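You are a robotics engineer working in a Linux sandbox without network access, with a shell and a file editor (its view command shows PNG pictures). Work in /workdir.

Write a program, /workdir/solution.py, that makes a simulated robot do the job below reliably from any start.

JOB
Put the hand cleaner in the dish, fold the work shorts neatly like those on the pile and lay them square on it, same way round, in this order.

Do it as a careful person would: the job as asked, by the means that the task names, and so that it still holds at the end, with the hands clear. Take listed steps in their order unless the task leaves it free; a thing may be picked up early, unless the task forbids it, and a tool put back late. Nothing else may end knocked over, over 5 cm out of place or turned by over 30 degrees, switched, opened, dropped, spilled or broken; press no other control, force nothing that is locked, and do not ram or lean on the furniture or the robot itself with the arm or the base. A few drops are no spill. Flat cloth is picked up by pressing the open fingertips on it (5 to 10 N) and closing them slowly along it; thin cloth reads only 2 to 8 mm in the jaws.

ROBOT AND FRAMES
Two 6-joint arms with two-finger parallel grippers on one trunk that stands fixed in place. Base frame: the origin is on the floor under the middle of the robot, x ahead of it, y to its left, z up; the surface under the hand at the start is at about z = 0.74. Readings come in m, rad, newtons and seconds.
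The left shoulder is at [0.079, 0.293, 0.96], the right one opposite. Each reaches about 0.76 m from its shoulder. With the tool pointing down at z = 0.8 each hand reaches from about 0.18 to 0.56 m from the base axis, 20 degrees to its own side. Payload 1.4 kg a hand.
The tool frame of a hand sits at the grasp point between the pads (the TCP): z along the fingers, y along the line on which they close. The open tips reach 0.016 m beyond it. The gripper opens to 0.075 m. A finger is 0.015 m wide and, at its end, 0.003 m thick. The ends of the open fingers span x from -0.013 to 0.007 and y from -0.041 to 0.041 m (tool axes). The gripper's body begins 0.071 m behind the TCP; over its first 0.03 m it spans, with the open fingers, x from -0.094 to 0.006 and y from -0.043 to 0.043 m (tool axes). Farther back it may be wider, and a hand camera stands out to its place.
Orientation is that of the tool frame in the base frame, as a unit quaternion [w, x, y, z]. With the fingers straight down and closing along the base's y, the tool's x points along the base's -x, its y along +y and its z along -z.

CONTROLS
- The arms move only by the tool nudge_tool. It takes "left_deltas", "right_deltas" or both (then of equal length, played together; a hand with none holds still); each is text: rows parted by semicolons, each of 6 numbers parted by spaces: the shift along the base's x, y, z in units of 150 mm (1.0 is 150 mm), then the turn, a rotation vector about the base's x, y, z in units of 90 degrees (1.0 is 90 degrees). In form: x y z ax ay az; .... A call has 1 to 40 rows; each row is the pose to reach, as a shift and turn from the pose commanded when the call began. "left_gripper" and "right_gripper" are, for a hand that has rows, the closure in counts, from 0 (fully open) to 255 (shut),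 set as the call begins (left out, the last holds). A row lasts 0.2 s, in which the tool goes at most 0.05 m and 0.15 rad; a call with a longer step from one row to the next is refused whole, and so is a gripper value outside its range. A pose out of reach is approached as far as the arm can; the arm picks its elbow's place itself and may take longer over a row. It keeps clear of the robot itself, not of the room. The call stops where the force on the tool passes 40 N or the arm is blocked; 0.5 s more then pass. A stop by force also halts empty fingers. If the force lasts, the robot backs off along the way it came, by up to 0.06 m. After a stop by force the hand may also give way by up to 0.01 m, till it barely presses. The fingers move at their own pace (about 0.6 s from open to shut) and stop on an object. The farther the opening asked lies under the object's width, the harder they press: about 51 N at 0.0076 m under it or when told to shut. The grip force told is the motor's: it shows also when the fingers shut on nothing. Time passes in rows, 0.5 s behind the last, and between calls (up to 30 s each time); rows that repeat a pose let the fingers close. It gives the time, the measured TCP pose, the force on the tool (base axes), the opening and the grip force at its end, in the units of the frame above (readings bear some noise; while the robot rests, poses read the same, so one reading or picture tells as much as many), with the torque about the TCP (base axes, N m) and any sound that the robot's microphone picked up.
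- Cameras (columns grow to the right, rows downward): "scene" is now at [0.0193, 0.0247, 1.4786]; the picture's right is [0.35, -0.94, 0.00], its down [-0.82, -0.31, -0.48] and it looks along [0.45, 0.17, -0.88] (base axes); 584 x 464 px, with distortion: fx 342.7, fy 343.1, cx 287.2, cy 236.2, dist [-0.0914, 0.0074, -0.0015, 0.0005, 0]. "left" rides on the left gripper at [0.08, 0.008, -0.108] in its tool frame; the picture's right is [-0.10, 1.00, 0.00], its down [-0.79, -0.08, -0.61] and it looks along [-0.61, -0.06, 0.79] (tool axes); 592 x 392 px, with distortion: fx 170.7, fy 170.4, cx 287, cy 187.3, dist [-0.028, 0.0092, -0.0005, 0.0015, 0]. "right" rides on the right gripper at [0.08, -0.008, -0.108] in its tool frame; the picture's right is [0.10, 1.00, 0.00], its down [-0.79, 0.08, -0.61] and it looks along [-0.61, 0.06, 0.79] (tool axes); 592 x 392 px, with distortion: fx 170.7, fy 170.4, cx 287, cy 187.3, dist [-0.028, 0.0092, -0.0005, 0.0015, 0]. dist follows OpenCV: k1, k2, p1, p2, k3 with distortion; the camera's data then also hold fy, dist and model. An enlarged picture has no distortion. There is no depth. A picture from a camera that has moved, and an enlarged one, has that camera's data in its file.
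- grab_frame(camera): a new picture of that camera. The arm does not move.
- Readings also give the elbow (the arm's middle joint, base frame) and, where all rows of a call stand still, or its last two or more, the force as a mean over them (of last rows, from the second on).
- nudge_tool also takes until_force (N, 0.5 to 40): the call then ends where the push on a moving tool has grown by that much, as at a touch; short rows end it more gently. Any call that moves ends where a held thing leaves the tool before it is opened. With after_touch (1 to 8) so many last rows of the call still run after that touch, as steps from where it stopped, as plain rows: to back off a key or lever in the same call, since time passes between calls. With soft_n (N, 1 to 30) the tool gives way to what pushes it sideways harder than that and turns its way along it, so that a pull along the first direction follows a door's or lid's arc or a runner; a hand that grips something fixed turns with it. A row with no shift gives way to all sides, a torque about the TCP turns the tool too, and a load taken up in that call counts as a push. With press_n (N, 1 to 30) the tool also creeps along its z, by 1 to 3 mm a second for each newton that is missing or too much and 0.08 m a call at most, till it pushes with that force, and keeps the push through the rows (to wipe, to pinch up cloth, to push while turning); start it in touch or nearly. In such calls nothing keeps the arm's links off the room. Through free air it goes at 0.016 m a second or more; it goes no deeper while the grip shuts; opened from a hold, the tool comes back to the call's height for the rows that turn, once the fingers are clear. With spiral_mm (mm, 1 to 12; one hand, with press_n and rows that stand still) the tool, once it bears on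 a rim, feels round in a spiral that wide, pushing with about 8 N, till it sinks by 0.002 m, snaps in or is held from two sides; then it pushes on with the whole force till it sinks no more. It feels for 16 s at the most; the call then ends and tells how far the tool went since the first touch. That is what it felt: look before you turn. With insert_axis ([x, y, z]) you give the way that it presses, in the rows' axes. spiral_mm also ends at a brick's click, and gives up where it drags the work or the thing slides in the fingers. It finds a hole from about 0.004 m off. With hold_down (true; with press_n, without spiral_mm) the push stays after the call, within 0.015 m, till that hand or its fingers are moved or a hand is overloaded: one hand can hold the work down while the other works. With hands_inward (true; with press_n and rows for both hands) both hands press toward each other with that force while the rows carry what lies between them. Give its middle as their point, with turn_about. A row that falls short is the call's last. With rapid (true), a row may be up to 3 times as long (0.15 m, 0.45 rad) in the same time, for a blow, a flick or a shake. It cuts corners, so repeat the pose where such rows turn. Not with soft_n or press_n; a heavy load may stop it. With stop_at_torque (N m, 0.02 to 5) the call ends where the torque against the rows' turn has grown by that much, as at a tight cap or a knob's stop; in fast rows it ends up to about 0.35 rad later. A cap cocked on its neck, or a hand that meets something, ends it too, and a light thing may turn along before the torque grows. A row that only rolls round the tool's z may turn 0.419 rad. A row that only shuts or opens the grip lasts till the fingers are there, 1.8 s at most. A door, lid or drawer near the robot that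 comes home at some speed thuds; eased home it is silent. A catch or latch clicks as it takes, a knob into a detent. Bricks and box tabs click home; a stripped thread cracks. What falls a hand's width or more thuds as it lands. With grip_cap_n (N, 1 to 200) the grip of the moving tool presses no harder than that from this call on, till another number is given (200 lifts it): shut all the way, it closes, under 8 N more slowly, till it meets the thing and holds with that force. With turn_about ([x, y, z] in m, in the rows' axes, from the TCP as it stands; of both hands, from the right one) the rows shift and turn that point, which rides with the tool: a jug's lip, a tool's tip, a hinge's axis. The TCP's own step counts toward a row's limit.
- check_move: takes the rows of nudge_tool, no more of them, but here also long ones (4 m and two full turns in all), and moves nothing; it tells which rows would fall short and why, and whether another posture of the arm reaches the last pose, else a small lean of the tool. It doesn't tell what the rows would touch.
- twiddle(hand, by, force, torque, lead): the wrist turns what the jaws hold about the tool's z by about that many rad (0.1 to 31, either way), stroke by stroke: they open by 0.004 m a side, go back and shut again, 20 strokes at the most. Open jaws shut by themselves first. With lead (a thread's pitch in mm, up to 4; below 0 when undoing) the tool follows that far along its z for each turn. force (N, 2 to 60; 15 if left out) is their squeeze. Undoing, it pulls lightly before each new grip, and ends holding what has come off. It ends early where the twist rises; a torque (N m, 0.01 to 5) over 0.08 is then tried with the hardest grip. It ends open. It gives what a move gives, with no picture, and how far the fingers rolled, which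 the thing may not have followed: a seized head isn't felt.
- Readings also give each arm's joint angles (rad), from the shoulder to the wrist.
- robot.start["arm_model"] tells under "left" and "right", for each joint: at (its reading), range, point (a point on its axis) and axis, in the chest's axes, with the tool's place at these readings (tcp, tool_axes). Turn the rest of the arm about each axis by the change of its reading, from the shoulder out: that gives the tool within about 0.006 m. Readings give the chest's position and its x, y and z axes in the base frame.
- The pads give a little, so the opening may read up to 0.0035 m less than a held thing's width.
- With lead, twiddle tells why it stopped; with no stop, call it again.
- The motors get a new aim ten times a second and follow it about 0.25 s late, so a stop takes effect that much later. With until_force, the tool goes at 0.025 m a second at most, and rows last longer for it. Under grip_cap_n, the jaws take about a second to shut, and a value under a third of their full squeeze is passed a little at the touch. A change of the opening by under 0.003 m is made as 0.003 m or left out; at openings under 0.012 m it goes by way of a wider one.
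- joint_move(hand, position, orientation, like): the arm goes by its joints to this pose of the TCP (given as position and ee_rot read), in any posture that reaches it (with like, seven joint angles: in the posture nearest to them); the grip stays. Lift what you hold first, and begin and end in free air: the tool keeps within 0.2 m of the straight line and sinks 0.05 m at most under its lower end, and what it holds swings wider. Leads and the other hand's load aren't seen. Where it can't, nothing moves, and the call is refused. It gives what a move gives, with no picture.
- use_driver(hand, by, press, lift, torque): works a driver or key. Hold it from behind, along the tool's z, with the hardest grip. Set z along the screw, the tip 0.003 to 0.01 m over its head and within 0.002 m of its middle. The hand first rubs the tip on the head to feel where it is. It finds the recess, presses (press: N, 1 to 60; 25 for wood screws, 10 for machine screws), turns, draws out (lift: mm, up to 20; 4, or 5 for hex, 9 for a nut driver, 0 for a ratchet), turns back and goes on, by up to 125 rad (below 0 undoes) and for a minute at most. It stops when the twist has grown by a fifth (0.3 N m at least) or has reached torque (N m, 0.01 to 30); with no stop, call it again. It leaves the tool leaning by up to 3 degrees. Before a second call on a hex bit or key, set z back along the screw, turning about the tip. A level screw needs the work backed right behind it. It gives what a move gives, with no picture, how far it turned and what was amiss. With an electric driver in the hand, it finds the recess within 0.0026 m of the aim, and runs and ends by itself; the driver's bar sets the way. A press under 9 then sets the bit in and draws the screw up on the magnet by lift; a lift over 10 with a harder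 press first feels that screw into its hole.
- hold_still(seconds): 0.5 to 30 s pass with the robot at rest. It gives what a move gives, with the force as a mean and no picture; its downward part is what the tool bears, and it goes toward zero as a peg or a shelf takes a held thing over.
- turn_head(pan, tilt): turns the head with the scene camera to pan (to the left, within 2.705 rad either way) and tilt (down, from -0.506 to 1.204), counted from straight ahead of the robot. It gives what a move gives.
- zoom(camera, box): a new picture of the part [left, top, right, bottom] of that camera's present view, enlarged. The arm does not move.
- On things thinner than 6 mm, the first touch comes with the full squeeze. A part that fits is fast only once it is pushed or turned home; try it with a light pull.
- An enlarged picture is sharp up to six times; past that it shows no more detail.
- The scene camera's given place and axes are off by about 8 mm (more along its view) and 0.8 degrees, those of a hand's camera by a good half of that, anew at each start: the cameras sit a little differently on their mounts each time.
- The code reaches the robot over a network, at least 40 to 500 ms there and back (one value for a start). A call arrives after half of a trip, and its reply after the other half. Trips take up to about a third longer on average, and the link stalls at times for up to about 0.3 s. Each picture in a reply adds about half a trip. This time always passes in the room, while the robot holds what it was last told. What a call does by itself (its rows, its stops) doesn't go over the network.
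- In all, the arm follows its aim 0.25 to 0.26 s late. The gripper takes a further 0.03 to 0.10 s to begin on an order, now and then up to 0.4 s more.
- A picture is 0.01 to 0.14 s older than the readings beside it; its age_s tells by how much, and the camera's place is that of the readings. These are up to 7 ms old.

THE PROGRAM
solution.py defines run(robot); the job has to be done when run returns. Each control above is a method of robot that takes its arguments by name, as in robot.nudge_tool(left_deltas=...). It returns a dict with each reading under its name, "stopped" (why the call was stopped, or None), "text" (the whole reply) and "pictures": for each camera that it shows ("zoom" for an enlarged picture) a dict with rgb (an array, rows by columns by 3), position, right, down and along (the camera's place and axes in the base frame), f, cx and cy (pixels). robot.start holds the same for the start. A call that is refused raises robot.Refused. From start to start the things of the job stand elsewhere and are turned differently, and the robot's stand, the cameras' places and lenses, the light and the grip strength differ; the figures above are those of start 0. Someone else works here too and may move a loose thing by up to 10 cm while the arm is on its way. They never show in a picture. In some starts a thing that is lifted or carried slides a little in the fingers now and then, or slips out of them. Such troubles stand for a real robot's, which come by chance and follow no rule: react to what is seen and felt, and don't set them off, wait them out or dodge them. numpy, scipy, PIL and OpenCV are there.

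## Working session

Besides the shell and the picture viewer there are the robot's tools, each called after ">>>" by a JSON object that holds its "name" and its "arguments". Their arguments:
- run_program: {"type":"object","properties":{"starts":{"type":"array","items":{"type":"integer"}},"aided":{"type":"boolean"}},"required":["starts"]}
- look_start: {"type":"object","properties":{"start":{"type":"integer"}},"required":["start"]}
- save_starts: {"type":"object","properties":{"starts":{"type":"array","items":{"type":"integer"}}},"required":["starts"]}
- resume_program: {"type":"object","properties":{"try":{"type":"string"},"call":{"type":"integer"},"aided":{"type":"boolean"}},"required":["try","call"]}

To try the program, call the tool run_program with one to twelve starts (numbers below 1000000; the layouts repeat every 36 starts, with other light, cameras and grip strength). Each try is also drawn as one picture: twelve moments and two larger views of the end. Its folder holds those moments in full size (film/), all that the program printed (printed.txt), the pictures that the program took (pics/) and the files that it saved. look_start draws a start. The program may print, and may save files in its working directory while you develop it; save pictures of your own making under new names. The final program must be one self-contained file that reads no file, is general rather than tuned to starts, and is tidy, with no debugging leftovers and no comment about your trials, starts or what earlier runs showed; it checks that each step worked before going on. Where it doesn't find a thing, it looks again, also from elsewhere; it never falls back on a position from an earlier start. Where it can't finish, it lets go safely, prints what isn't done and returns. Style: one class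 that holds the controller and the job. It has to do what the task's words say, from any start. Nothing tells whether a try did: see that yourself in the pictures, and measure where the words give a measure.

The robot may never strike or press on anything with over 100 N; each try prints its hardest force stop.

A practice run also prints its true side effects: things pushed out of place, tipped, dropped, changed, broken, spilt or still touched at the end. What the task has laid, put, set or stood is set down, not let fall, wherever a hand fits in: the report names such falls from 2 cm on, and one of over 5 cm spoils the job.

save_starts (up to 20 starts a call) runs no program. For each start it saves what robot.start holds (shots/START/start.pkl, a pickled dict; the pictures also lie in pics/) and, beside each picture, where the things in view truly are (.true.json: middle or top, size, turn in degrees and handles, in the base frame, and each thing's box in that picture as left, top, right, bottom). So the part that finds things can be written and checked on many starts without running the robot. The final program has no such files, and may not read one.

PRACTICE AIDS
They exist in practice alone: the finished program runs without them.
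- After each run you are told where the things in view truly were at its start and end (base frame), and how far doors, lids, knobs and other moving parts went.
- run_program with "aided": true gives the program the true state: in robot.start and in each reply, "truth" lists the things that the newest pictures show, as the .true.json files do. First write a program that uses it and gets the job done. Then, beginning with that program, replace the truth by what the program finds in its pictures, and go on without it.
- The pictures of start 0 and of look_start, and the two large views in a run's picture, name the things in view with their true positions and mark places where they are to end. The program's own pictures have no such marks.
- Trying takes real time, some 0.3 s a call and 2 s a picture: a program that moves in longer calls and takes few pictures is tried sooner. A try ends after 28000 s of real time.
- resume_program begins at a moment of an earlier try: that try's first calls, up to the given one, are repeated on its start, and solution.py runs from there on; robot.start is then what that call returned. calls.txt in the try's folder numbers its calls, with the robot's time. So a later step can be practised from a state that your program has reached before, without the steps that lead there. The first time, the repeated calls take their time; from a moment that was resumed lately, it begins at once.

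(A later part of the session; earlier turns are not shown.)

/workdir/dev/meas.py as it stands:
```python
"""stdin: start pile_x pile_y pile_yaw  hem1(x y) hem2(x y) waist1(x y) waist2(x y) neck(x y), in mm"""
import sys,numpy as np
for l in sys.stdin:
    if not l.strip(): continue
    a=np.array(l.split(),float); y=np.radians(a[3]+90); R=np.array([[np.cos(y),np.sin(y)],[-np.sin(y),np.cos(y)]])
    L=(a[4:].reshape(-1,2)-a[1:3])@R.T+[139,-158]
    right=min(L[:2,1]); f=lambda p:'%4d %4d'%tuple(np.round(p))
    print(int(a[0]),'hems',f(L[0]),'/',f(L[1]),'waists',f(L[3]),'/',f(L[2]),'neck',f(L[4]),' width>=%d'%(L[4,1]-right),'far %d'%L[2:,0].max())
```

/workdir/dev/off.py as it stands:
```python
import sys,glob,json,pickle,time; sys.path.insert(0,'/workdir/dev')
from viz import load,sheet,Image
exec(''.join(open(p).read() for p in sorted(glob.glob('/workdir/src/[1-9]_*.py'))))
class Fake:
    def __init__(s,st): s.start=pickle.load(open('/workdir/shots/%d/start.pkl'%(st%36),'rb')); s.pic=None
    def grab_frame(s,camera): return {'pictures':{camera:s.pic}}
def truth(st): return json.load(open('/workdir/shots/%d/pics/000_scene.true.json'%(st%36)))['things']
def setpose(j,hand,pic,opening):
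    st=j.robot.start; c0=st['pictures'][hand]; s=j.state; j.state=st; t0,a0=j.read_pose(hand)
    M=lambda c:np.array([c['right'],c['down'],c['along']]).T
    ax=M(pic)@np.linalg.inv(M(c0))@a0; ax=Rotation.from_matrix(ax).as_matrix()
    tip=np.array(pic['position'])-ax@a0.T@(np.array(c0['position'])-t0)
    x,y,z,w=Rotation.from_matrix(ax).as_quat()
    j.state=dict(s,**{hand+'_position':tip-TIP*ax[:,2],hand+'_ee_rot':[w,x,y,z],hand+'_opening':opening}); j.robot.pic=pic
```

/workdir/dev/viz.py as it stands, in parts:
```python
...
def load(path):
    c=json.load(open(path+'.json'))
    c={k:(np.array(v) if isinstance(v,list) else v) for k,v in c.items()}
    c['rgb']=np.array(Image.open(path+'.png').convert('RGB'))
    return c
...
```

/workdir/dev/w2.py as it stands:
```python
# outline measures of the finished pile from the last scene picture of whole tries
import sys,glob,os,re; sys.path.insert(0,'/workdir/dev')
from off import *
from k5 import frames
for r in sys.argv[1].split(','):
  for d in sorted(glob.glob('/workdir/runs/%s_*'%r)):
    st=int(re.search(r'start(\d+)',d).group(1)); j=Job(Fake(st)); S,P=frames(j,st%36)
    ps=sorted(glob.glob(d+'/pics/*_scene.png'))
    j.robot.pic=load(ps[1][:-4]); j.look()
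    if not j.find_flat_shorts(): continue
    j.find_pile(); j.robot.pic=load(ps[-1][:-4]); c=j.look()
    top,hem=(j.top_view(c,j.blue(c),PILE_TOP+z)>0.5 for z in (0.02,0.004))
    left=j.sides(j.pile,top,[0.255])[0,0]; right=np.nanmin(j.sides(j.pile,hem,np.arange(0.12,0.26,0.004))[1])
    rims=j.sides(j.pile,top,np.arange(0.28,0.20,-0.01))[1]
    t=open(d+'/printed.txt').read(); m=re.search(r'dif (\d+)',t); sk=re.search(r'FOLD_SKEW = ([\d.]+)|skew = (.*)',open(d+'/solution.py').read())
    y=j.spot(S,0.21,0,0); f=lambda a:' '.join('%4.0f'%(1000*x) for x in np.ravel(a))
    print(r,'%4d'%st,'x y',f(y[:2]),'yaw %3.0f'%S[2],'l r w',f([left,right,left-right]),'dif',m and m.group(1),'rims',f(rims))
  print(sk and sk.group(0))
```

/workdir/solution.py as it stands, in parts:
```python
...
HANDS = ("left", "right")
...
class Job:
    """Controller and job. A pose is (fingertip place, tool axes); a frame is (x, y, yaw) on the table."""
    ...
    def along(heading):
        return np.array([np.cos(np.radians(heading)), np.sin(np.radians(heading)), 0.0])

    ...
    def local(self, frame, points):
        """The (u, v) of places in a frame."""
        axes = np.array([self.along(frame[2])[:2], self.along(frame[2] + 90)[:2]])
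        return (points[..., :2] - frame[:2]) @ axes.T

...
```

>>> {"name": "run_program", "arguments": {"starts": [1048,1055,1057,1050,1040,1046,1051,1043,1058,1037,1056,1052], "aided": true}}

```text
start 1048: the program ran to its end; ended at 175 s after 120 calls; force stops 0; side effects: none; picture: runs/160_start1048/film.png
truly, at the start (base frame, m): hand cleaner middle [0.425, -0.208, 0.798], turned -90.0 degrees; dish top [0.695, -0.128, 0.744], turned -79.0 degrees; blue work shorts middle [0.515, 0.355, 0.743], its own corners (two of the hem, then the upper outer ends) [[0.258, 0.657, 0.746], [0.297, 0.024, 0.746], [0.768, 0.172, 0.747], [0.744, 0.564, 0.751]], the middle of its top edge [0.757, 0.37, 0.742], 100% lying open; folded blue shorts middle [0.429, -0.252, 0.764], turned -89.0 degrees; folded blue shorts middle [0.409, -0.255, 0.748], turned -92.0 degrees; dish middle [0.695, -0.128, 0.75], turned -79.0 degrees
truly, at the end (base frame, m): hand cleaner middle [0.692, -0.131, 0.77], turned -86.0 degrees; dish top [0.695, -0.128, 0.744], turned -79.0 degrees; blue work shorts middle [0.426, -0.23, 0.781], its own corners (two of the hem, then the upper outer ends) [[0.514, -0.382, 0.766], [0.526, -0.396, 0.773], [0.567, -0.297, 0.774], [0.555, -0.295, 0.794]], the middle of its top edge [0.565, -0.106, 0.788], 29% lying open; folded blue shorts middle [0.429, -0.252, 0.764], turned -89.0 degrees; folded blue shorts middle [0.409, -0.255, 0.748], turned -92.0 degrees
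layout 4 jar True; pinch 3.6;
 HALF hem 6 32 waist -8 7 top 0.779; crease -1; pinch 8.0 6.0; !81 rR; RESULT hems 223 -289 / 234 -304 waists 265 -203 / 277 -205 neck 279 -14 top 0.805 m 221 dif 98
Done.

start 1055: the program ran to its end; ended at 157 s after 123 calls; force stops 0; side effects: none; picture: runs/160_start1055/film.png
truly, at the start (base frame, m): hand cleaner middle [0.426, -0.227, 0.798], turned -89.0 degrees; dish top [0.699, -0.101, 0.744], turned -59.0 degrees; blue work shorts middle [0.518, 0.24, 0.743], its own corners (two of the hem, then the upper outer ends) [[0.264, 0.544, 0.746], [0.297, -0.089, 0.746], [0.77, 0.054, 0.747], [0.749, 0.446, 0.751]], the middle of its top edge [0.76, 0.252, 0.742], 100% lying open; folded blue shorts middle [0.43, -0.271, 0.764], turned -88.0 degrees; folded blue shorts middle [0.411, -0.273, 0.748], turned -91.0 degrees; dish middle [0.699, -0.101, 0.75], turned -59.0 degrees
truly, at the end (base frame, m): hand cleaner middle [0.694, -0.101, 0.77], turned -84.0 degrees; dish top [0.699, -0.101, 0.744], turned -59.0 degrees; blue work shorts middle [0.424, -0.246, 0.781], its own corners (two of the hem, then the upper outer ends) [[0.508, -0.413, 0.767], [0.519, -0.419, 0.77], [0.564, -0.311, 0.774], [0.558, -0.303, 0.792]], the middle of its top edge [0.562, -0.116, 0.787], 31% lying open; folded blue shorts middle [0.43, -0.271, 0.764], turned -88.0 degrees
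layout 24 jar True; pinch 3.6;
 HALF hem -3 18 waist -4 9 top 0.767; crease 1; pinch 7.4 8.4; RESULT hems 210 -288 / 221 -294 waists 266 -181 / 272 -189 neck 280 6 top 0.798 m 217 dif 105
Done.

start 1057: the program ran to its end; ended at 151 s after 121 calls; force stops 0; side effects: none; picture: runs/160_start1057/film.png
truly, at the start (base frame, m): hand cleaner middle [0.322, -0.238, 0.798], turned -92.0 degrees; dish top [0.591, -0.059, 0.744], turned -109.0 degrees; blue work shorts middle [0.427, 0.344, 0.743], its own corners (two of the hem, then the upper outer ends) [[0.161, 0.638, 0.746], [0.22, 0.006, 0.746], [0.686, 0.169, 0.747], [0.649, 0.56, 0.751]], the middle of its top edge [0.668, 0.366, 0.742], 100% lying open; folded blue shorts middle [0.325, -0.281, 0.764], turned -91.0 degrees; folded blue shorts middle [0.305, -0.282, 0.748], turned -94.0 degrees; dish middle [0.591, -0.059, 0.75], turned -109.0 degrees
truly, at the end (base frame, m): hand cleaner middle [0.592, -0.061, 0.77], turned -37.0 degrees; dish top [0.591, -0.059, 0.744], turned -109.0 degrees; blue work shorts middle [0.312, -0.256, 0.781], its own corners (two of the hem, then the upper outer ends) [[0.349, -0.444, 0.771], [0.38, -0.434, 0.776], [0.45, -0.324, 0.775], [0.45, -0.324, 0.792]], the middle of its top edge [0.466, -0.135, 0.789], 31% lying open; folded blue shorts middle [0.325, -0.281, 0.764], turned -91.0 degrees
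layout 13 jar True; pinch 7.8;
 HALF hem 8 -5 waist 1 -1 top 0.766; crease 2; pinch 8.3 7.6; RESULT hems 166 -320 / 197 -309 waists 265 -198 / 265 -198 neck 277 -9 top 0.799 m 208 dif 111
Done.

start 1050: the program ran to its end; ended at 173 s after 131 calls; force stops 0; side effects: none; picture: runs/160_start1050/film.png
truly, at the start (base frame, m): hand cleaner middle [0.358, -0.275, 0.798], turned -92.0 degrees; dish top [0.709, -0.159, 0.744], turned -124.0 degrees; blue work shorts middle [0.468, 0.24, 0.743], its own corners (two of the hem, then the upper outer ends) [[0.214, 0.544, 0.746], [0.247, -0.089, 0.746], [0.72, 0.054, 0.747], [0.699, 0.447, 0.751]], the middle of its top edge [0.71, 0.252, 0.742], 100% lying open; folded blue shorts middle [0.361, -0.319, 0.764], turned -90.0 degrees; folded blue shorts middle [0.341, -0.32, 0.748], turned -93.0 degrees; dish middle [0.709, -0.159, 0.75], turned -124.0 degrees
truly, at the end (base frame, m): hand cleaner middle [0.709, -0.161, 0.77], turned -57.0 degrees; dish top [0.709, -0.159, 0.744], turned -124.0 degrees; blue work shorts middle [0.346, -0.295, 0.781], its own corners (two of the hem, then the upper outer ends) [[0.404, -0.476, 0.772], [0.415, -0.477, 0.785], [0.499, -0.346, 0.776], [0.484, -0.357, 0.792]], the middle of its top edge [0.497, -0.164, 0.791], 31% lying open; folded blue shorts middle [0.361, -0.319, 0.764], turned -90.0 degrees
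layout 6 jar True; pinch 6.2;
 HALF hem 2 11 waist -3 4 top 0.767; crease -2; pinch 7.4 8.7; RESULT hems 182 -315 / 193 -316 waists 262 -196 / 277 -185 neck 275 -3 top 0.798 m 200 dif 131
Done.

start 1040: the program ran to its end; ended at 176 s after 114 calls; force stops 0; side effects: none; picture: runs/160_start1040/film.png
truly, at the start (base frame, m): hand cleaner middle [0.308, -0.231, 0.798], turned -90.0 degrees; dish top [0.552, -0.072, 0.744], turned -53.0 degrees; blue work shorts middle [0.418, 0.29, 0.743], its own corners (two of the hem, then the upper outer ends) [[0.164, 0.594, 0.746], [0.197, -0.039, 0.746], [0.67, 0.104, 0.747], [0.649, 0.497, 0.751]], the middle of its top edge [0.66, 0.302, 0.742], 100% lying open; folded blue shorts middle [0.312, -0.275, 0.764], turned -89.0 degrees; folded blue shorts middle [0.293, -0.278, 0.748], turned -92.0 degrees; dish middle [0.552, -0.072, 0.75], turned -53.0 degrees
truly, at the end (base frame, m): hand cleaner middle [0.557, -0.07, 0.77], turned -33.0 degrees; dish top [0.552, -0.072, 0.744], turned -53.0 degrees; blue work shorts middle [0.308, -0.258, 0.781], its own corners (two of the hem, then the upper outer ends) [[0.381, -0.425, 0.766], [0.406, -0.418, 0.769], [0.457, -0.31, 0.773], [0.446, -0.324, 0.788]], the middle of its top edge [0.449, -0.13, 0.791], 31% lying open
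layout 32 jar True; pinch 3.1;
 HALF hem 0 6 waist -4 -1 top 0.766; crease 2; pinch 7.4 7.2; RESULT hems 205 -309 / 230 -303 waists 272 -209 / 283 -196 neck 279 -15 top 0.804 m 216 dif 107
Done.

start 1046: the program ran to its end; ended at 191 s after 126 calls; force stops 0; side effects: none; picture: runs/160_start1046/film.png
truly, at the start (base frame, m): hand cleaner middle [0.371, -0.301, 0.798], turned -89.0 degrees; dish top [0.72, -0.162, 0.744], turned -78.0 degrees; blue work shorts middle [0.468, 0.24, 0.743], its own corners (two of the hem, then the upper outer ends) [[0.214, 0.544, 0.746], [0.247, -0.089, 0.746], [0.72, 0.054, 0.747], [0.699, 0.447, 0.751]], the middle of its top edge [0.71, 0.252, 0.742], 100% lying open; folded blue shorts middle [0.376, -0.344, 0.764], turned -88.0 degrees; folded blue shorts middle [0.356, -0.347, 0.748], turned -90.0 degrees
truly, at the end (base frame, m): hand cleaner middle [0.718, -0.162, 0.77], turned -53.0 degrees; dish top [0.72, -0.162, 0.744], turned -78.0 degrees; blue work shorts middle [0.368, -0.321, 0.781], its own corners (two of the hem, then the upper outer ends) [[0.453, -0.48, 0.77], [0.466, -0.481, 0.785], [0.513, -0.382, 0.775], [0.499, -0.392, 0.791]], the middle of its top edge [0.512, -0.198, 0.791], 30% lying open; folded blue shorts middle [0.376, -0.344, 0.764], turned -88.0 degrees; folded blue shorts middle [0.356, -0.347, 0.748], turned -90.0 degrees
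layout 2 jar True; pinch 3.4;
 HALF hem -2 11 waist -6 -7 top 0.765; crease 0; pinch 7.0 9.2; RESULT hems 211 -297 / 224 -298 waists 260 -210 / 275 -201 neck 280 -17 top 0.798 m 217 dif 97
Done.

start 1051: the program ran to its end; ended at 158 s after 123 calls; force stops 0; side effects: none; picture: runs/160_start1051/film.png
truly, at the start (base frame, m): hand cleaner middle [0.321, -0.297, 0.798], turned -94.0 degrees; dish top [0.625, -0.252, 0.744], turned -127.0 degrees; blue work shorts middle [0.418, 0.19, 0.743], its own corners (two of the hem, then the upper outer ends) [[0.164, 0.494, 0.746], [0.197, -0.139, 0.746], [0.67, 0.004, 0.747], [0.649, 0.397, 0.751]], the middle of its top edge [0.66, 0.202, 0.742], 100% lying open; folded blue shorts middle [0.322, -0.341, 0.764], turned -93.0 degrees; folded blue shorts middle [0.302, -0.339, 0.748], turned -95.0 degrees; dish middle [0.625, -0.252, 0.75], turned -127.0 degrees
truly, at the end (base frame, m): hand cleaner middle [0.62, -0.258, 0.77], turned -49.0 degrees; dish top [0.625, -0.252, 0.744], turned -127.0 degrees; blue work shorts middle [0.315, -0.318, 0.781], its own corners (two of the hem, then the upper outer ends) [[0.365, -0.514, 0.767], [0.383, -0.504, 0.775], [0.453, -0.376, 0.774], [0.448, -0.374, 0.798]], the middle of its top edge [0.457, -0.187, 0.784], 31% lying open
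layout 7 jar True; pinch 3.6;
 HALF hem 2 -7 waist -1 -3 top 0.765; crease 4; pinch 7.6 8.6; RESULT hems 191 -329 / 208 -318 waists 267 -184 / 272 -186 neck 266 3 top 0.801 m 211 dif 131
Done.

start 1043: the program ran to its end; ended at 174 s after 126 calls; force stops 0; side effects: none; picture: runs/160_start1043/film.png
truly, at the start (base frame, m): hand cleaner middle [0.429, -0.266, 0.798], turned -93.0 degrees; dish top [0.758, -0.185, 0.744], turned -57.0 degrees; blue work shorts middle [0.518, 0.24, 0.743], its own corners (two of the hem, then the upper outer ends) [[0.264, 0.544, 0.746], [0.297, -0.089, 0.746], [0.77, 0.054, 0.747], [0.749, 0.446, 0.751]], the middle of its top edge [0.76, 0.252, 0.742], 100% lying open; folded blue shorts middle [0.431, -0.309, 0.764], turned -92.0 degrees; folded blue shorts middle [0.411, -0.308, 0.748], turned -94.0 degrees
truly, at the end (base frame, m): hand cleaner middle [0.754, -0.188, 0.77], turned -88.0 degrees; dish top [0.758, -0.185, 0.744], turned -57.0 degrees; blue work shorts middle [0.424, -0.287, 0.781], its own corners (two of the hem, then the upper outer ends) [[0.481, -0.472, 0.772], [0.505, -0.457, 0.765], [0.572, -0.34, 0.773], [0.563, -0.345, 0.788]], the middle of its top edge [0.568, -0.155, 0.795], 32% lying open; folded blue shorts middle [0.43, -0.309, 0.764], turned -91.0 degrees
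layout 35 jar True; pinch 8.8;
 HALF hem 13 -12 waist 0 5 top 0.767; crease 4; pinch 6.0 7.4; RESULT hems 195 -319 / 218 -303 waists 272 -189 / 281 -184 neck 271 1 top 0.8 m 211 dif 119
Done.

start 1058: the program ran to its end; ended at 160 s after 126 calls; force stops 0; side effects: none; picture: runs/160_start1058/film.png
truly, at the start (base frame, m): hand cleaner middle [0.362, -0.232, 0.798], turned -88.0 degrees; blue work shorts middle [0.468, 0.24, 0.743], its own corners (two of the hem, then the upper outer ends) [[0.214, 0.544, 0.746], [0.247, -0.089, 0.746], [0.72, 0.054, 0.747], [0.699, 0.447, 0.751]], the middle of its top edge [0.71, 0.252, 0.742], 100% lying open; folded blue shorts middle [0.368, -0.275, 0.764], turned -86.0 degrees; folded blue shorts middle [0.349, -0.277, 0.748], turned -89.0 degrees; dish middle [0.601, -0.198, 0.75], turned -88.0 degrees
truly, at the end (base frame, m): hand cleaner middle [0.6, -0.201, 0.77], turned -66.0 degrees; dish top [0.601, -0.198, 0.744], turned -88.0 degrees; blue work shorts middle [0.364, -0.252, 0.781], its own corners (two of the hem, then the upper outer ends) [[0.433, -0.427, 0.771], [0.44, -0.436, 0.767], [0.516, -0.301, 0.773], [0.5, -0.3, 0.792]], the middle of its top edge [0.502, -0.111, 0.788], 31% lying open; folded blue shorts middle [0.368, -0.275, 0.764], turned -86.0 degrees
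layout 19 jar True; pinch 3.7;
 HALF hem -1 11 waist -6 8 top 0.766; crease 1; pinch 9.2 7.6; RESULT hems 183 -315 / 189 -324 waists 256 -191 / 272 -193 neck 268 -3 top 0.798 m 201 dif 131
Done.

start 1037: the program ran to its end; ended at 148 s after 122 calls; force stops 0; side effects: none; picture: runs/160_start1037/film.png
truly, at the start (base frame, m): hand cleaner middle [0.314, -0.305, 0.798], turned -86.0 degrees; dish top [0.666, -0.213, 0.744], turned -82.0 degrees; blue work shorts middle [0.418, 0.19, 0.743], its own corners (two of the hem, then the upper outer ends) [[0.164, 0.494, 0.746], [0.197, -0.139, 0.746], [0.67, 0.004, 0.747], [0.649, 0.397, 0.751]], the middle of its top edge [0.66, 0.202, 0.742], 100% lying open; folded blue shorts middle [0.321, -0.348, 0.764], turned -84.0 degrees; folded blue shorts middle [0.303, -0.349, 0.748], turned -87.0 degrees
truly, at the end (base frame, m): hand cleaner middle [0.663, -0.218, 0.77], turned -29.0 degrees; dish top [0.666, -0.213, 0.744], turned -82.0 degrees; blue work shorts middle [0.313, -0.33, 0.781], its own corners (two of the hem, then the upper outer ends) [[0.39, -0.504, 0.768], [0.414, -0.505, 0.774], [0.458, -0.386, 0.774], [0.455, -0.361, 0.792]], the middle of its top edge [0.437, -0.19, 0.775], 31% lying open; folded blue shorts middle [0.321, -0.348, 0.764], turned -84.0 degrees
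layout 29 jar True; new343; pinch 4.1;
 HALF hem 10 25 waist -2 19 top 0.77; crease 1; pinch 7.8 8.5; RESULT hems 191 -320 / 215 -324 waists 271 -185 / 271 -210 neck 271 -13 top 0.797 m 214 dif 114
Done.

start 1056: the program ran to its end; ended at 181 s after 142 calls; force stops 0; side effects: none; picture: runs/160_start1056/film.png
truly, at the start (base frame, m): hand cleaner middle [0.377, -0.214, 0.798], turned -88.0 degrees; dish top [0.677, -0.19, 0.744], turned -127.0 degrees; blue work shorts middle [0.494, 0.339, 0.743], its own corners (two of the hem, then the upper outer ends) [[0.239, 0.642, 0.747], [0.275, 0.009, 0.747], [0.747, 0.155, 0.747], [0.724, 0.547, 0.751]], the middle of its top edge [0.736, 0.353, 0.742], 100% lying open; folded blue shorts middle [0.382, -0.257, 0.764], turned -87.0 degrees; folded blue shorts middle [0.363, -0.259, 0.748], turned -90.0 degrees
truly, at the end (base frame, m): hand cleaner middle [0.679, -0.195, 0.77], turned -75.0 degrees; dish top [0.677, -0.19, 0.744], turned -127.0 degrees; blue work shorts middle [0.368, -0.226, 0.781], its own corners (two of the hem, then the upper outer ends) [[0.446, -0.396, 0.773], [0.461, -0.381, 0.778], [0.52, -0.277, 0.774], [0.512, -0.291, 0.785]], the middle of its top edge [0.512, -0.096, 0.793], 31% lying open; folded blue shorts middle [0.382, -0.257, 0.764], turned -87.0 degrees
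layout 12 jar True; pinch 7.2;
 HALF hem -2 -8 waist -5 -17 top 0.765; crease 3; pinch 10.0 7.2; !84 rR; RESULT hems 196 -300 / 211 -286 waists 267 -199 / 276 -185 neck 277 -4 top 0.804 m 210 dif 101
Done.

start 1052: the program ran to its end; ended at 190 s after 132 calls; force stops 0; side effects: none; picture: runs/160_start1052/film.png
truly, at the start (base frame, m): hand cleaner middle [0.371, -0.239, 0.798], turned -90.0 degrees; dish top [0.637, -0.09, 0.744], turned -113.0 degrees; blue work shorts middle [0.468, 0.24, 0.743], its own corners (two of the hem, then the upper outer ends) [[0.214, 0.544, 0.746], [0.247, -0.089, 0.746], [0.72, 0.054, 0.747], [0.699, 0.447, 0.751]], the middle of its top edge [0.71, 0.252, 0.742], 100% lying open; folded blue shorts middle [0.375, -0.283, 0.764], turned -89.0 degrees; folded blue shorts middle [0.355, -0.286, 0.748], turned -92.0 degrees; dish middle [0.637, -0.09, 0.75], turned -113.0 degrees
truly, at the end (base frame, m): hand cleaner middle [0.635, -0.092, 0.77], turned -55.0 degrees; dish top [0.637, -0.09, 0.744], turned -113.0 degrees; blue work shorts middle [0.364, -0.249, 0.781], its own corners (two of the hem, then the upper outer ends) [[0.41, -0.438, 0.773], [0.438, -0.422, 0.773], [0.512, -0.315, 0.775], [0.505, -0.309, 0.791]], the middle of its top edge [0.516, -0.122, 0.792], 32% lying open; folded blue shorts middle [0.375, -0.283, 0.764], turned -89.0 degrees; folded blue shorts middle [0.355, -0.286, 0.748], turned -92.0 degrees
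layout 8 jar True; pinch 3.4;
 HALF hem 8 -12 waist 0 4 top 0.766; crease 6; pinch 7.5 6.7; RESULT hems 171 -314 / 200 -298 waists 269 -186 / 275 -192 neck 283 1 top 0.801 m 205 dif 106
Done.
```

```bash
cd /workdir; cat src/*.py > solution.py; cd dev; cat > u5.py <<'EOF'
from off import *
import re
j=Job.__new__(Job); np.set_printoptions(linewidth=200,suppress=True)
f=lambda a,w=4:' '.join(('%'+str(w)+'.0f')%x for x in np.ravel(a))
rows=[]
for d in [d for r in sys.argv[1].split(',') for d in sorted(glob.glob('/workdir/runs/%s_*'%r))]:
    try: L=pickle.load(open(d+'/log.pkl','rb'))
    except Exception as e: print(d,e); continue
    S=L['shorts']; a=j.along(S[2]); loc=lambda p:j.local(S,np.array(p))*1000
    E=j.local(L['pf'],L['end']['P'])*1000; dif=E[2,1]-E[1,1]
    def hang(t):
        P=L[t]['P']; T=[L[t]['pose'][h][0] for h in HANDS]; e=T[0]-T[1]; e[2]=0; e/=np.linalg.norm(e); return (P[2]-P[1])@e*1000
    P0=loc(L['hover']['P']); 
    yaw=np.degrees(np.arctan2(*(P0[2]-P0[1])[::-1])-np.arctan2(120,485))
    o=dict(name=d[-4:],dif=dif,hang=[hang('span3'),hang('span7'),hang('span12')],yaw=yaw,hem0=P0[1])
    roll=lambda ax:np.degrees(np.arcsin(ax[2,1]))
    for h in HANDS:
        g=loc(L['goals'][h][0])[0]
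        o[h]=dict(bel=[loc(L[t]['pose'][h][0])[0]-g for t in ('hover','low','touch','pressed','closing','closed','lifted')],
          err=[loc(L[t]['loc'][h][0])[0]-loc(L[t]['pose'][h][0])[0] if L[t]['loc'][h] else np.nan for t in ('hover','low','pressed')],
          roll=[roll(L[t]['pose'][h][1]) for t in ('low','pressed','closing')],
          troll=[roll(L[t]['loc'][h][1]) if L[t]['loc'][h] else np.nan for t in ('hover','low','pressed')],
          F=[np.array(L[t]['state'][h+'_ft_force'])@a for t in ('low','pressed','closing')])
    o['drawn']=(loc(L['closed']['P'])-P0)[[1,2,4],0]; o['pre']=(loc(L['pressed']['P'])-P0)[[1,2,4],0]
    rows.append(o)
rows.sort(key=lambda o:o['dif'])
if __name__=='__main__':
  for o in rows:
    print(o['name'],'dif',f(o['dif']),'hang',f(o['hang']),'yaw %4.1f'%o['yaw'],'hem0',f(o['hem0']),'pre',f(o['pre'],3),'drawn',f(o['drawn']))
    for h in HANDS: print('      ',h[0],'bel',f(o[h]['bel'],3),' err',f(o[h]['err'],3),' roll',' '.join('%5.1f'%x for x in o[h]['roll']),' true',' '.join('%5.1f'%x for x in o[h]['troll']),' F',f(o[h]['F'],3))
EOF
python u5.py 160
```

```text
1046 dif   97 hang  102   99   94 yaw  0.9 hem0   -0 -325 pre   0  -1  -1 drawn   41  -23  -32
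       l bel   7  -2  -1  -1  -1   5   2  err  -2  -2   2  roll  -1.8   1.3   1.6  true  -0.1  -1.0   1.2  F   1   3  -1
       r bel  -1  -1   1   1   8   9   8  err   1  -1  -3  roll  -2.1   1.4   2.2  true  -3.2  -2.8   0.3  F  -4   2  -4
1048 dif   98 hang  115  111  100 yaw  0.6 hem0    6 -325 pre   2   0   0 drawn   34  -15  -25
       l bel  -2  -2   0   0  -3   6   4  err  -4  -4  -1  roll  -1.8   1.7   1.3  true  -3.1  -1.5   1.1  F  -3   3  -3
       r bel   4   0  -2  -3   2   5   4  err  -5  -3  -6  roll  -1.8   1.4   2.3  true  -0.6  -1.8   0.5  F   9  -6  -6
1056 dif  101 hang  105  106   92 yaw  0.5 hem0   -4 -304 pre   1   0   0 drawn   46  -20  -30
       l bel  -2  -2   1   1   4   3  -0  err  -3  -6  -1  roll  -1.9   1.7   2.5  true  -2.4  -1.7   1.6  F  -1   3  -2
       r bel   2  -0  -1  -1   7  11   9  err   0  -0  -2  roll  -2.2   0.6   2.1  true  -1.7  -2.1   0.8  F  -0  -2  -6
1055 dif  105 hang  112  109  100 yaw  1.3 hem0   -2 -324 pre   0   0   0 drawn   43  -21  -26
       l bel   0  -2   1   1   2   7   6  err  -1   3  -1  roll  -1.7   1.7   2.2  true  -2.6  -2.2   1.6  F  -5   3  -3
       r bel   0   1   0  -0   8  11   9  err   1   1   2  roll  -0.3   1.4   2.6  true   1.4  -1.6   0.0  F  -8   3  -5
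1052 dif  106 hang  110   92  106 yaw  1.1 hem0    5 -309 pre   1   0  -0 drawn   33  -17  -27
       l bel   1  -1   0   0  -1   3   1  err  -2  -2  -1  roll  -2.0   1.3   1.4  true  -1.9  -2.7   0.5  F  -1   1  -2
       r bel   2  -2  -1  -2   3   6   4  err   0  -3  -5  roll  -1.8   0.5   0.8  true  -3.3  -3.3  -0.8  F  -8   1  -3
1040 dif  107 hang  109  111  100 yaw  0.3 hem0    4 -319 pre   1   0  -0 drawn   43  -19  -25
       l bel   4  -1  -0  -0   4   5  -3  err  -1  -2  -5  roll  -1.6   1.5   2.8  true  -0.3  -1.1   3.1  F   0   1  -2
       r bel   7   1  -1  -1  11  12   9  err   3   4  13  roll  -3.2  -0.6   1.2  true  -3.2  -3.0  -0.7  F   1   1  -2
1057 dif  111 hang  118  112  105 yaw  0.8 hem0   -5 -304 pre   0   0   0 drawn   44  -21  -29
       l bel   3  -2   1   1   1   2  -4  err  -1   0   2  roll  -1.9   1.6   1.8  true  -0.3  -1.2   2.4  F  -4   2  -3
       r bel   6  -2  -0   0   7   9   8  err   7   4   6  roll  -3.5  -0.2   1.2  true  -3.9  -4.3   0.3  F  -1  -1  -3
1037 dif  114 hang  112  112  111 yaw  0.5 hem0   -2 -332 pre   1   0   0 drawn   34  -28  -31
       l bel   2   1   1   1   3   3  -1  err   3   4   3  roll  -1.7   1.4   2.1  true  -1.1  -2.3   0.7  F   1   3  -1
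       r bel   4  -2   3   2   5   7   4  err  -1   1   1  roll  -2.0   1.2   1.3  true  -0.1  -2.2   0.3  F   0   1  -4
1043 dif  119 hang  114  108  108 yaw  0.6 hem0   -6 -308 pre   0  -1  -1 drawn   38  -23  -23
       l bel  -3  -2   0   0  -3  -0  -1  err  -3  -2   1  roll  -1.5   1.4   0.8  true  -3.0  -2.0   0.7  F  -1   2  -2
       r bel   3  -1   0   1   4   7   6  err   4  -6 -10  roll  -1.9   1.7   1.7  true  -2.8  -2.9   0.9  F  -8   1  -5
1058 dif  131 hang  139  132  131 yaw  1.2 hem0   -5 -328 pre   1   0  -2 drawn   51  -19  -36
       l bel   6  -1   0   0   1   1  -2  err   1   5   2  roll  -1.5   1.6   2.1  true  -0.9  -2.6   0.9  F  -1   2  -3
       r bel   2  -3  -1  -1   9   9   8  err  -3  -2  -2  roll  -2.7  -0.0   1.5  true  -2.6  -2.6  -1.0  F  -8  -1  -3
1050 dif  131 hang  130  126  127 yaw  1.2 hem0   -8 -310 pre   0   0  -0 drawn   45  -21  -33
       l bel   6  -1  -1  -1  -2   2  -1  err  -6   2   1  roll  -1.3   1.2   1.1  true  -0.1  -1.7   0.5  F  -1   1  -4
       r bel   1  -2  -1  -1   7   6   4  err   0  -4  -5  roll  -2.3   0.8   1.7  true  -3.5  -2.4   0.7  F   2   1  -0
1051 dif  131 hang  124  129  126 yaw  1.0 hem0   -8 -314 pre   0  -0  -0 drawn   39  -27  -33
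       l bel   5  -0   2   2  -0   3   0  err   2   0   1  roll  -1.8   1.8   1.7  true  -0.4  -0.5   3.6  F  -3   3  -3
       r bel   2   0   0   0   3   3   1  err  -1   2   0  roll  -1.6   0.7   0.7  true  -0.4  -1.7   0.4  F   0   1  -4
```

```bash
cd /workdir; cmp solution.py runs/159_start1048/solution.py && echo same; grep -nE "open\(|pickle|truth|/workdir|print\(" solution.py
```

```text
same
1081:                print("Refused:", refusal)
1085:            print("Not done: " + "; ".join(name for _, name in steps))
1088:            print("Done.")
```

>>> {"name": "run_program", "arguments": {"starts": [1060,1061,1062,1063,1064,1065,1066,1067,1068,1069,1070,1071]}}

```text
start 1060: the program ran to its end; ended at 181 s after 111 calls; force stops 0; side effects: none; picture: runs/161_start1060/film.png
truly, at the start (base frame, m): hand cleaner middle [0.409, -0.234, 0.798], turned -88.0 degrees; dish top [0.633, -0.138, 0.744], turned -93.0 degrees; blue work shorts middle [0.518, 0.29, 0.743], its own corners (two of the hem, then the upper outer ends) [[0.264, 0.594, 0.746], [0.297, -0.039, 0.746], [0.77, 0.104, 0.747], [0.749, 0.496, 0.751]], the middle of its top edge [0.76, 0.302, 0.742], 100% lying open; folded blue shorts middle [0.414, -0.278, 0.764], turned -87.0 degrees; folded blue shorts middle [0.395, -0.28, 0.748], turned -90.0 degrees
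truly, at the end (base frame, m): hand cleaner middle [0.62, -0.142, 0.77], turned -78.0 degrees; dish top [0.633, -0.138, 0.744], turned -93.0 degrees; blue work shorts middle [0.39, -0.268, 0.781], its own corners (two of the hem, then the upper outer ends) [[0.388, -0.421, 0.774], [0.454, -0.451, 0.743], [0.548, -0.32, 0.778], [0.536, -0.291, 0.794]], the middle of its top edge [0.532, -0.124, 0.78], 34% lying open
Done.

start 1061: the program ran to its end; ended at 194 s after 119 calls; force stops 0; side effects: none; picture: runs/161_start1061/film.png
truly, at the start (base frame, m): hand cleaner middle [0.374, -0.354, 0.798], turned -91.0 degrees; dish top [0.623, -0.23, 0.744], turned -93.0 degrees; blue work shorts middle [0.468, 0.14, 0.743], its own corners (two of the hem, then the upper outer ends) [[0.214, 0.444, 0.746], [0.247, -0.189, 0.746], [0.72, -0.046, 0.747], [0.699, 0.347, 0.751]], the middle of its top edge [0.71, 0.152, 0.742], 100% lying open; folded blue shorts middle [0.378, -0.398, 0.764], turned -90.0 degrees; folded blue shorts middle [0.358, -0.4, 0.748], turned -92.0 degrees; dish middle [0.623, -0.23, 0.75], turned -93.0 degrees
truly, at the end (base frame, m): hand cleaner middle [0.623, -0.23, 0.77], turned -15.0 degrees; dish top [0.623, -0.23, 0.744], turned -93.0 degrees; blue work shorts middle [0.361, -0.364, 0.781], its own corners (two of the hem, then the upper outer ends) [[0.428, -0.536, 0.773], [0.445, -0.527, 0.779], [0.51, -0.431, 0.775], [0.499, -0.429, 0.791]], the middle of its top edge [0.512, -0.244, 0.798], 31% lying open; folded blue shorts middle [0.377, -0.398, 0.764], turned -90.0 degrees; folded blue shorts middle [0.358, -0.4, 0.748], turned -92.0 degrees
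Done.

start 1062: the program ran to its end; ended at 145 s after 111 calls; force stops 0; side effects: none; picture: runs/161_start1062/film.png
truly, at the start (base frame, m): hand cleaner middle [0.375, -0.236, 0.798], turned -92.0 degrees; dish top [0.632, -0.189, 0.744], turned -113.0 degrees; blue work shorts middle [0.468, 0.24, 0.743], its own corners (two of the hem, then the upper outer ends) [[0.214, 0.544, 0.746], [0.247, -0.089, 0.746], [0.72, 0.054, 0.747], [0.699, 0.447, 0.751]], the middle of its top edge [0.71, 0.252, 0.742], 100% lying open; folded blue shorts middle [0.378, -0.28, 0.764], turned -91.0 degrees; folded blue shorts middle [0.358, -0.28, 0.748], turned -94.0 degrees; dish middle [0.632, -0.189, 0.75], turned -113.0 degrees
truly, at the end (base frame, m): hand cleaner middle [0.628, -0.195, 0.77], turned -72.0 degrees; dish top [0.632, -0.189, 0.744], turned -113.0 degrees; blue work shorts middle [0.369, -0.251, 0.781], its own corners (two of the hem, then the upper outer ends) [[0.415, -0.438, 0.772], [0.431, -0.442, 0.784], [0.519, -0.31, 0.774], [0.502, -0.308, 0.794]], the middle of its top edge [0.518, -0.119, 0.787], 31% lying open; folded blue shorts middle [0.378, -0.28, 0.764], turned -91.0 degrees
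Done.

start 1063: the program ran to its end; ended at 159 s after 116 calls; force stops 0; side effects: none; picture: runs/161_start1063/film.png
truly, at the start (base frame, m): hand cleaner middle [0.376, -0.229, 0.798], turned -89.0 degrees; dish top [0.719, -0.178, 0.744], turned -105.0 degrees; blue work shorts middle [0.468, 0.24, 0.743], its own corners (two of the hem, then the upper outer ends) [[0.214, 0.544, 0.746], [0.247, -0.089, 0.746], [0.72, 0.054, 0.747], [0.699, 0.447, 0.751]], the middle of its top edge [0.71, 0.252, 0.742], 100% lying open; folded blue shorts middle [0.381, -0.273, 0.764], turned -87.0 degrees; folded blue shorts middle [0.362, -0.275, 0.748], turned -90.0 degrees
truly, at the end (base frame, m): hand cleaner middle [0.719, -0.18, 0.77], turned -76.0 degrees; dish top [0.719, -0.178, 0.744], turned -105.0 degrees; blue work shorts middle [0.365, -0.251, 0.781], its own corners (two of the hem, then the upper outer ends) [[0.448, -0.409, 0.773], [0.468, -0.402, 0.78], [0.521, -0.3, 0.776], [0.508, -0.307, 0.792]], the middle of its top edge [0.503, -0.116, 0.792], 30% lying open; folded blue shorts middle [0.381, -0.273, 0.764], turned -87.0 degrees; folded blue shorts middle [0.362, -0.275, 0.748], turned -90.0 degrees
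Done.

start 1064: the program ran to its end; ended at 153 s after 116 calls; force stops 0; side effects: none; picture: runs/161_start1064/film.png
truly, at the start (base frame, m): hand cleaner middle [0.306, -0.284, 0.798], turned -89.0 degrees; dish top [0.612, -0.126, 0.744], turned -100.0 degrees; blue work shorts middle [0.418, 0.24, 0.743], its own corners (two of the hem, then the upper outer ends) [[0.164, 0.544, 0.746], [0.197, -0.089, 0.746], [0.67, 0.054, 0.747], [0.649, 0.447, 0.751]], the middle of its top edge [0.66, 0.252, 0.742], 100% lying open; folded blue shorts middle [0.311, -0.328, 0.764], turned -88.0 degrees; folded blue shorts middle [0.291, -0.331, 0.748], turned -91.0 degrees; dish middle [0.612, -0.126, 0.75], turned -100.0 degrees
truly, at the end (base frame, m): hand cleaner middle [0.611, -0.126, 0.77], turned -23.0 degrees; dish top [0.612, -0.126, 0.744], turned -100.0 degrees; blue work shorts middle [0.306, -0.308, 0.781], its own corners (two of the hem, then the upper outer ends) [[0.356, -0.464, 0.773], [0.384, -0.484, 0.761], [0.453, -0.364, 0.774], [0.446, -0.355, 0.79]], the middle of its top edge [0.445, -0.169, 0.788], 31% lying open
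Done.

start 1065: the program ran to its end; ended at 168 s after 109 calls; force stops 0; side effects: none; picture: runs/161_start1065/film.png
truly, at the start (base frame, m): hand cleaner middle [0.312, -0.282, 0.798], turned -88.0 degrees; dish top [0.544, -0.154, 0.744], turned -107.0 degrees; blue work shorts middle [0.418, 0.19, 0.743], its own corners (two of the hem, then the upper outer ends) [[0.164, 0.494, 0.746], [0.197, -0.139, 0.746], [0.67, 0.004, 0.747], [0.649, 0.397, 0.751]], the middle of its top edge [0.66, 0.202, 0.742], 100% lying open; folded blue shorts middle [0.318, -0.326, 0.764], turned -87.0 degrees; folded blue shorts middle [0.299, -0.328, 0.748], turned -90.0 degrees; dish middle [0.544, -0.154, 0.75], turned -107.0 degrees
truly, at the end (base frame, m): hand cleaner middle [0.551, -0.153, 0.77], turned -30.0 degrees; dish top [0.544, -0.154, 0.744], turned -107.0 degrees; blue work shorts middle [0.3, -0.297, 0.781], its own corners (two of the hem, then the upper outer ends) [[0.358, -0.46, 0.773], [0.37, -0.473, 0.789], [0.457, -0.362, 0.776], [0.438, -0.356, 0.79]], the middle of its top edge [0.452, -0.171, 0.788], 30% lying open; folded blue shorts middle [0.318, -0.326, 0.764], turned -87.0 degrees; folded blue shorts middle [0.299, -0.328, 0.748], turned -90.0 degrees
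Done.

start 1066: the program ran to its end; ended at 155 s after 110 calls; force stops 0; side effects: none; picture: runs/161_start1066/film.png
truly, at the start (base frame, m): hand cleaner middle [0.322, -0.266, 0.798], turned -93.0 degrees; dish top [0.666, -0.166, 0.744], turned -125.0 degrees; blue work shorts middle [0.431, 0.295, 0.743], its own corners (two of the hem, then the upper outer ends) [[0.168, 0.591, 0.746], [0.22, -0.041, 0.746], [0.688, 0.117, 0.747], [0.655, 0.508, 0.751]], the middle of its top edge [0.672, 0.314, 0.742], 100% lying open; folded blue shorts middle [0.324, -0.31, 0.764], turned -92.0 degrees; folded blue shorts middle [0.304, -0.309, 0.748], turned -95.0 degrees; dish middle [0.666, -0.166, 0.75], turned -125.0 degrees
truly, at the end (base frame, m): hand cleaner middle [0.666, -0.167, 0.77], turned -45.0 degrees; dish top [0.666, -0.166, 0.744], turned -125.0 degrees; blue work shorts middle [0.31, -0.286, 0.782], its own corners (two of the hem, then the upper outer ends) [[0.361, -0.457, 0.773], [0.381, -0.457, 0.78], [0.456, -0.354, 0.775], [0.446, -0.357, 0.792]], the middle of its top edge [0.464, -0.168, 0.794], 30% lying open; folded blue shorts middle [0.324, -0.31, 0.764], turned -92.0 degrees
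Done.

start 1067: the program ran to its end; ended at 159 s after 107 calls; force stops 0; side effects: none; picture: runs/161_start1067/film.png
truly, at the start (base frame, m): hand cleaner middle [0.368, -0.318, 0.798], turned -90.0 degrees; blue work shorts middle [0.468, 0.19, 0.743], its own corners (two of the hem, then the upper outer ends) [[0.214, 0.494, 0.746], [0.247, -0.139, 0.746], [0.72, 0.004, 0.747], [0.699, 0.397, 0.751]], the middle of its top edge [0.71, 0.202, 0.742], 100% lying open; folded blue shorts middle [0.372, -0.361, 0.764], turned -88.0 degrees; folded blue shorts middle [0.353, -0.364, 0.748], turned -91.0 degrees
truly, at the end (base frame, m): hand cleaner middle [0.71, -0.247, 0.77], turned -58.0 degrees; dish top [0.708, -0.249, 0.744], turned -85.0 degrees; blue work shorts middle [0.361, -0.344, 0.781], its own corners (two of the hem, then the upper outer ends) [[0.439, -0.51, 0.766], [0.455, -0.51, 0.78], [0.52, -0.387, 0.774], [0.509, -0.386, 0.79]], the middle of its top edge [0.497, -0.199, 0.793], 31% lying open; folded blue shorts middle [0.372, -0.361, 0.764], turned -88.0 degrees
Done.

start 1068: the program ran to its end; ended at 151 s after 120 calls; force stops 0; side effects: none; picture: runs/161_start1068/film.png
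truly, at the start (base frame, m): hand cleaner middle [0.425, -0.244, 0.798], turned -89.0 degrees; dish top [0.691, -0.246, 0.744], turned -118.0 degrees; blue work shorts middle [0.518, 0.24, 0.743], its own corners (two of the hem, then the upper outer ends) [[0.264, 0.544, 0.746], [0.297, -0.089, 0.746], [0.77, 0.054, 0.747], [0.749, 0.446, 0.751]], the middle of its top edge [0.76, 0.252, 0.742], 100% lying open; folded blue shorts middle [0.43, -0.287, 0.764], turned -87.0 degrees; folded blue shorts middle [0.411, -0.289, 0.748], turned -90.0 degrees
truly, at the end (base frame, m): hand cleaner middle [0.688, -0.251, 0.77], turned -68.0 degrees; dish top [0.691, -0.246, 0.744], turned -118.0 degrees; blue work shorts middle [0.42, -0.268, 0.781], its own corners (two of the hem, then the upper outer ends) [[0.501, -0.436, 0.771], [0.512, -0.445, 0.787], [0.578, -0.298, 0.775], [0.564, -0.31, 0.789]], the middle of its top edge [0.549, -0.117, 0.793], 32% lying open; folded blue shorts middle [0.43, -0.287, 0.764], turned -87.0 degrees
Done.

start 1069: the program ran to its end; ended at 151 s after 110 calls; force stops 0; side effects: none; picture: runs/161_start1069/film.png
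truly, at the start (base frame, m): hand cleaner middle [0.41, -0.282, 0.798], turned -88.0 degrees; dish top [0.719, -0.133, 0.744], turned -68.0 degrees; blue work shorts middle [0.518, 0.19, 0.743], its own corners (two of the hem, then the upper outer ends) [[0.264, 0.494, 0.746], [0.297, -0.139, 0.746], [0.77, 0.004, 0.747], [0.749, 0.396, 0.751]], the middle of its top edge [0.76, 0.202, 0.742], 100% lying open; folded blue shorts middle [0.416, -0.326, 0.764], turned -86.0 degrees; folded blue shorts middle [0.397, -0.327, 0.748], turned -89.0 degrees
truly, at the end (base frame, m): hand cleaner middle [0.715, -0.133, 0.77], turned -33.0 degrees; dish top [0.719, -0.133, 0.744], turned -68.0 degrees; blue work shorts middle [0.409, -0.303, 0.781], its own corners (two of the hem, then the upper outer ends) [[0.507, -0.462, 0.763], [0.52, -0.465, 0.777], [0.559, -0.341, 0.773], [0.547, -0.351, 0.79]], the middle of its top edge [0.533, -0.16, 0.794], 30% lying open; folded blue shorts middle [0.412, -0.328, 0.764], turned -85.0 degrees
Done.

start 1070: the program ran to its end; ended at 150 s after 124 calls; force stops 0; side effects: none; picture: runs/161_start1070/film.png
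truly, at the start (base frame, m): hand cleaner middle [0.372, -0.281, 0.798], turned -93.0 degrees; dish top [0.62, -0.234, 0.744], turned -112.0 degrees; blue work shorts middle [0.468, 0.19, 0.743], its own corners (two of the hem, then the upper outer ends) [[0.214, 0.494, 0.746], [0.247, -0.139, 0.746], [0.72, 0.004, 0.747], [0.699, 0.397, 0.751]], the middle of its top edge [0.71, 0.202, 0.742], 100% lying open; folded blue shorts middle [0.374, -0.325, 0.764], turned -91.0 degrees; folded blue shorts middle [0.354, -0.325, 0.748], turned -94.0 degrees; dish middle [0.62, -0.234, 0.75], turned -112.0 degrees
truly, at the end (base frame, m): hand cleaner middle [0.614, -0.234, 0.77], turned -75.0 degrees; dish top [0.62, -0.234, 0.744], turned -112.0 degrees; blue work shorts middle [0.355, -0.299, 0.781], its own corners (two of the hem, then the upper outer ends) [[0.409, -0.478, 0.773], [0.431, -0.481, 0.78], [0.513, -0.353, 0.777], [0.495, -0.348, 0.795]], the middle of its top edge [0.501, -0.165, 0.793], 32% lying open
Done.

start 1071: the program ran to its end; ended at 168 s after 107 calls; force stops 0; side effects: none; picture: runs/161_start1071/film.png
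truly, at the start (base frame, m): hand cleaner middle [0.375, -0.247, 0.798], turned -90.0 degrees; dish top [0.721, -0.192, 0.744], turned -114.0 degrees; blue work shorts middle [0.468, 0.24, 0.743], its own corners (two of the hem, then the upper outer ends) [[0.214, 0.544, 0.746], [0.247, -0.089, 0.746], [0.72, 0.054, 0.747], [0.699, 0.447, 0.751]], the middle of its top edge [0.71, 0.252, 0.742], 100% lying open; folded blue shorts middle [0.379, -0.291, 0.764], turned -89.0 degrees; folded blue shorts middle [0.359, -0.294, 0.748], turned -92.0 degrees
truly, at the end (base frame, m): hand cleaner middle [0.731, -0.191, 0.77], turned -70.0 degrees; dish top [0.721, -0.192, 0.744], turned -114.0 degrees; blue work shorts middle [0.371, -0.268, 0.781], its own corners (two of the hem, then the upper outer ends) [[0.43, -0.456, 0.765], [0.46, -0.443, 0.767], [0.522, -0.309, 0.774], [0.513, -0.315, 0.793]], the middle of its top edge [0.505, -0.124, 0.791], 32% lying open; folded blue shorts middle [0.379, -0.291, 0.764], turned -89.0 degrees
Done.
```

```bash
cd /workdir/dev; python meas.py <<EOF
1060 414 -278 -87 388 -421 454 -451 548 -320 536 -291 532 -124
1061 377 -398 -90 428 -536 445 -527 510 -431 499 -429 512 -244
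1062 378 -280 -91 415 -438 431 -442 519 -310 502 -308 518 -119
1063 381 -273 -87 448 -409 468 -402 521 -300 508 -307 503 -116
1064 311 -328 -88 356 -464 384 -484 453 -364 446 -355 445 -169
1065 318 -326 -87 358 -460 370 -473 457 -362 438 -356 452 -171
1066 324 -310 -92 361 -457 381 -457 456 -354 446 -357 464 -168
1067 372 -361 -88 439 -510 455 -510 520 -387 509 -386 497 -199
1068 430 -287 -87 501 -436 512 -445 578 -298 564 -310 549 -117
1069 412 -328 -85 507 -462 520 -465 559 -341 547 -351 533 -160
1070 374 -325 -91 409 -478 431 -481 513 -353 495 -348 501 -165
1071 379 -291 -89 430 -456 460 -443 522 -309 513 -315 505 -124
EOF
python w2.py 161 | cut -c1-70; python fin.py 161
```

```text
1060 hems  106 -299 /  170 -333 waists  260 -177 /  271 -207 neck  265  -10  width>=322 far 270
1061 hems  190 -296 /  207 -287 waists  261 -189 /  272 -191 neck  274   -4  width>=292 far 274
1062 hems  179 -315 /  195 -319 waists  263 -184 /  281 -186 neck  276    5  width>=324 far 280
1063 hems  199 -297 /  219 -291 waists  264 -199 /  277 -192 neck  269   -8  width>=289 far 277
1064 hems  179 -295 /  207 -316 waists  273 -190 /  280 -199 neck  278   -4  width>=312 far 279
1065 hems  172 -294 /  183 -308 waists  257 -194 /  276 -201 neck  281  -10  width>=297 far 280
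1066 hems  181 -304 /  201 -303 waists  263 -201 /  272 -197 neck  274  -11  width>=292 far 273
1067 hems  201 -309 /  217 -310 waists  275 -188 /  286 -189 neck  270    0  width>=309 far 286
1068 hems  202 -311 /  213 -320 waists  272 -188 /  286 -177 neck  267    6  width>=325 far 286
1069 hems  222 -300 /  235 -304 waists  271 -193 /  284 -184 neck  274   -1  width>=302 far 284
1070 hems  177 -310 /  199 -313 waists  260 -179 /  278 -184 neck  263    4  width>=317 far 278
1071 hems  187 -324 /  217 -311 waists  273 -184 /  282 -178 neck  268    7  width>=330 far 281
161 1060 x y  490  288 yaw   3 l r w   -2 -328  326 dif None rims  nan
161 1061 x y  440  138 yaw   3 l r w    4 -300  304 dif None rims  -36
161 1062 x y  440  238 yaw   3 l r w    4 -324  328 dif None rims  -16
161 1063 x y  440  238 yaw   3 l r w   -0 -300  300 dif None rims  nan
161 1064 x y  390  238 yaw   3 l r w    4 -320  324 dif None rims  nan
161 1065 x y  390  188 yaw   3 l r w    2 -314  316 dif None rims  -38
161 1066 x y  403  291 yaw   4 l r w    2 -308  310 dif None rims  nan
161 1067 x y  440  188 yaw   3 l r w    2 -316  318 dif None rims  nan
161 1068 x y  490  237 yaw   3 l r w    8 -328  336 dif None rims  nan
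161 1069 x y  490  187 yaw   3 l r w    4 -310  314 dif None rims  nan
161 1070 x y  440  188 yaw   3 l r w    6 -316  322 dif None rims  nan
161 1071 x y  440  238 yaw   3 l r w    8 -324  332 dif None rims  nan
FOLD_SKEW = 0.0038
```

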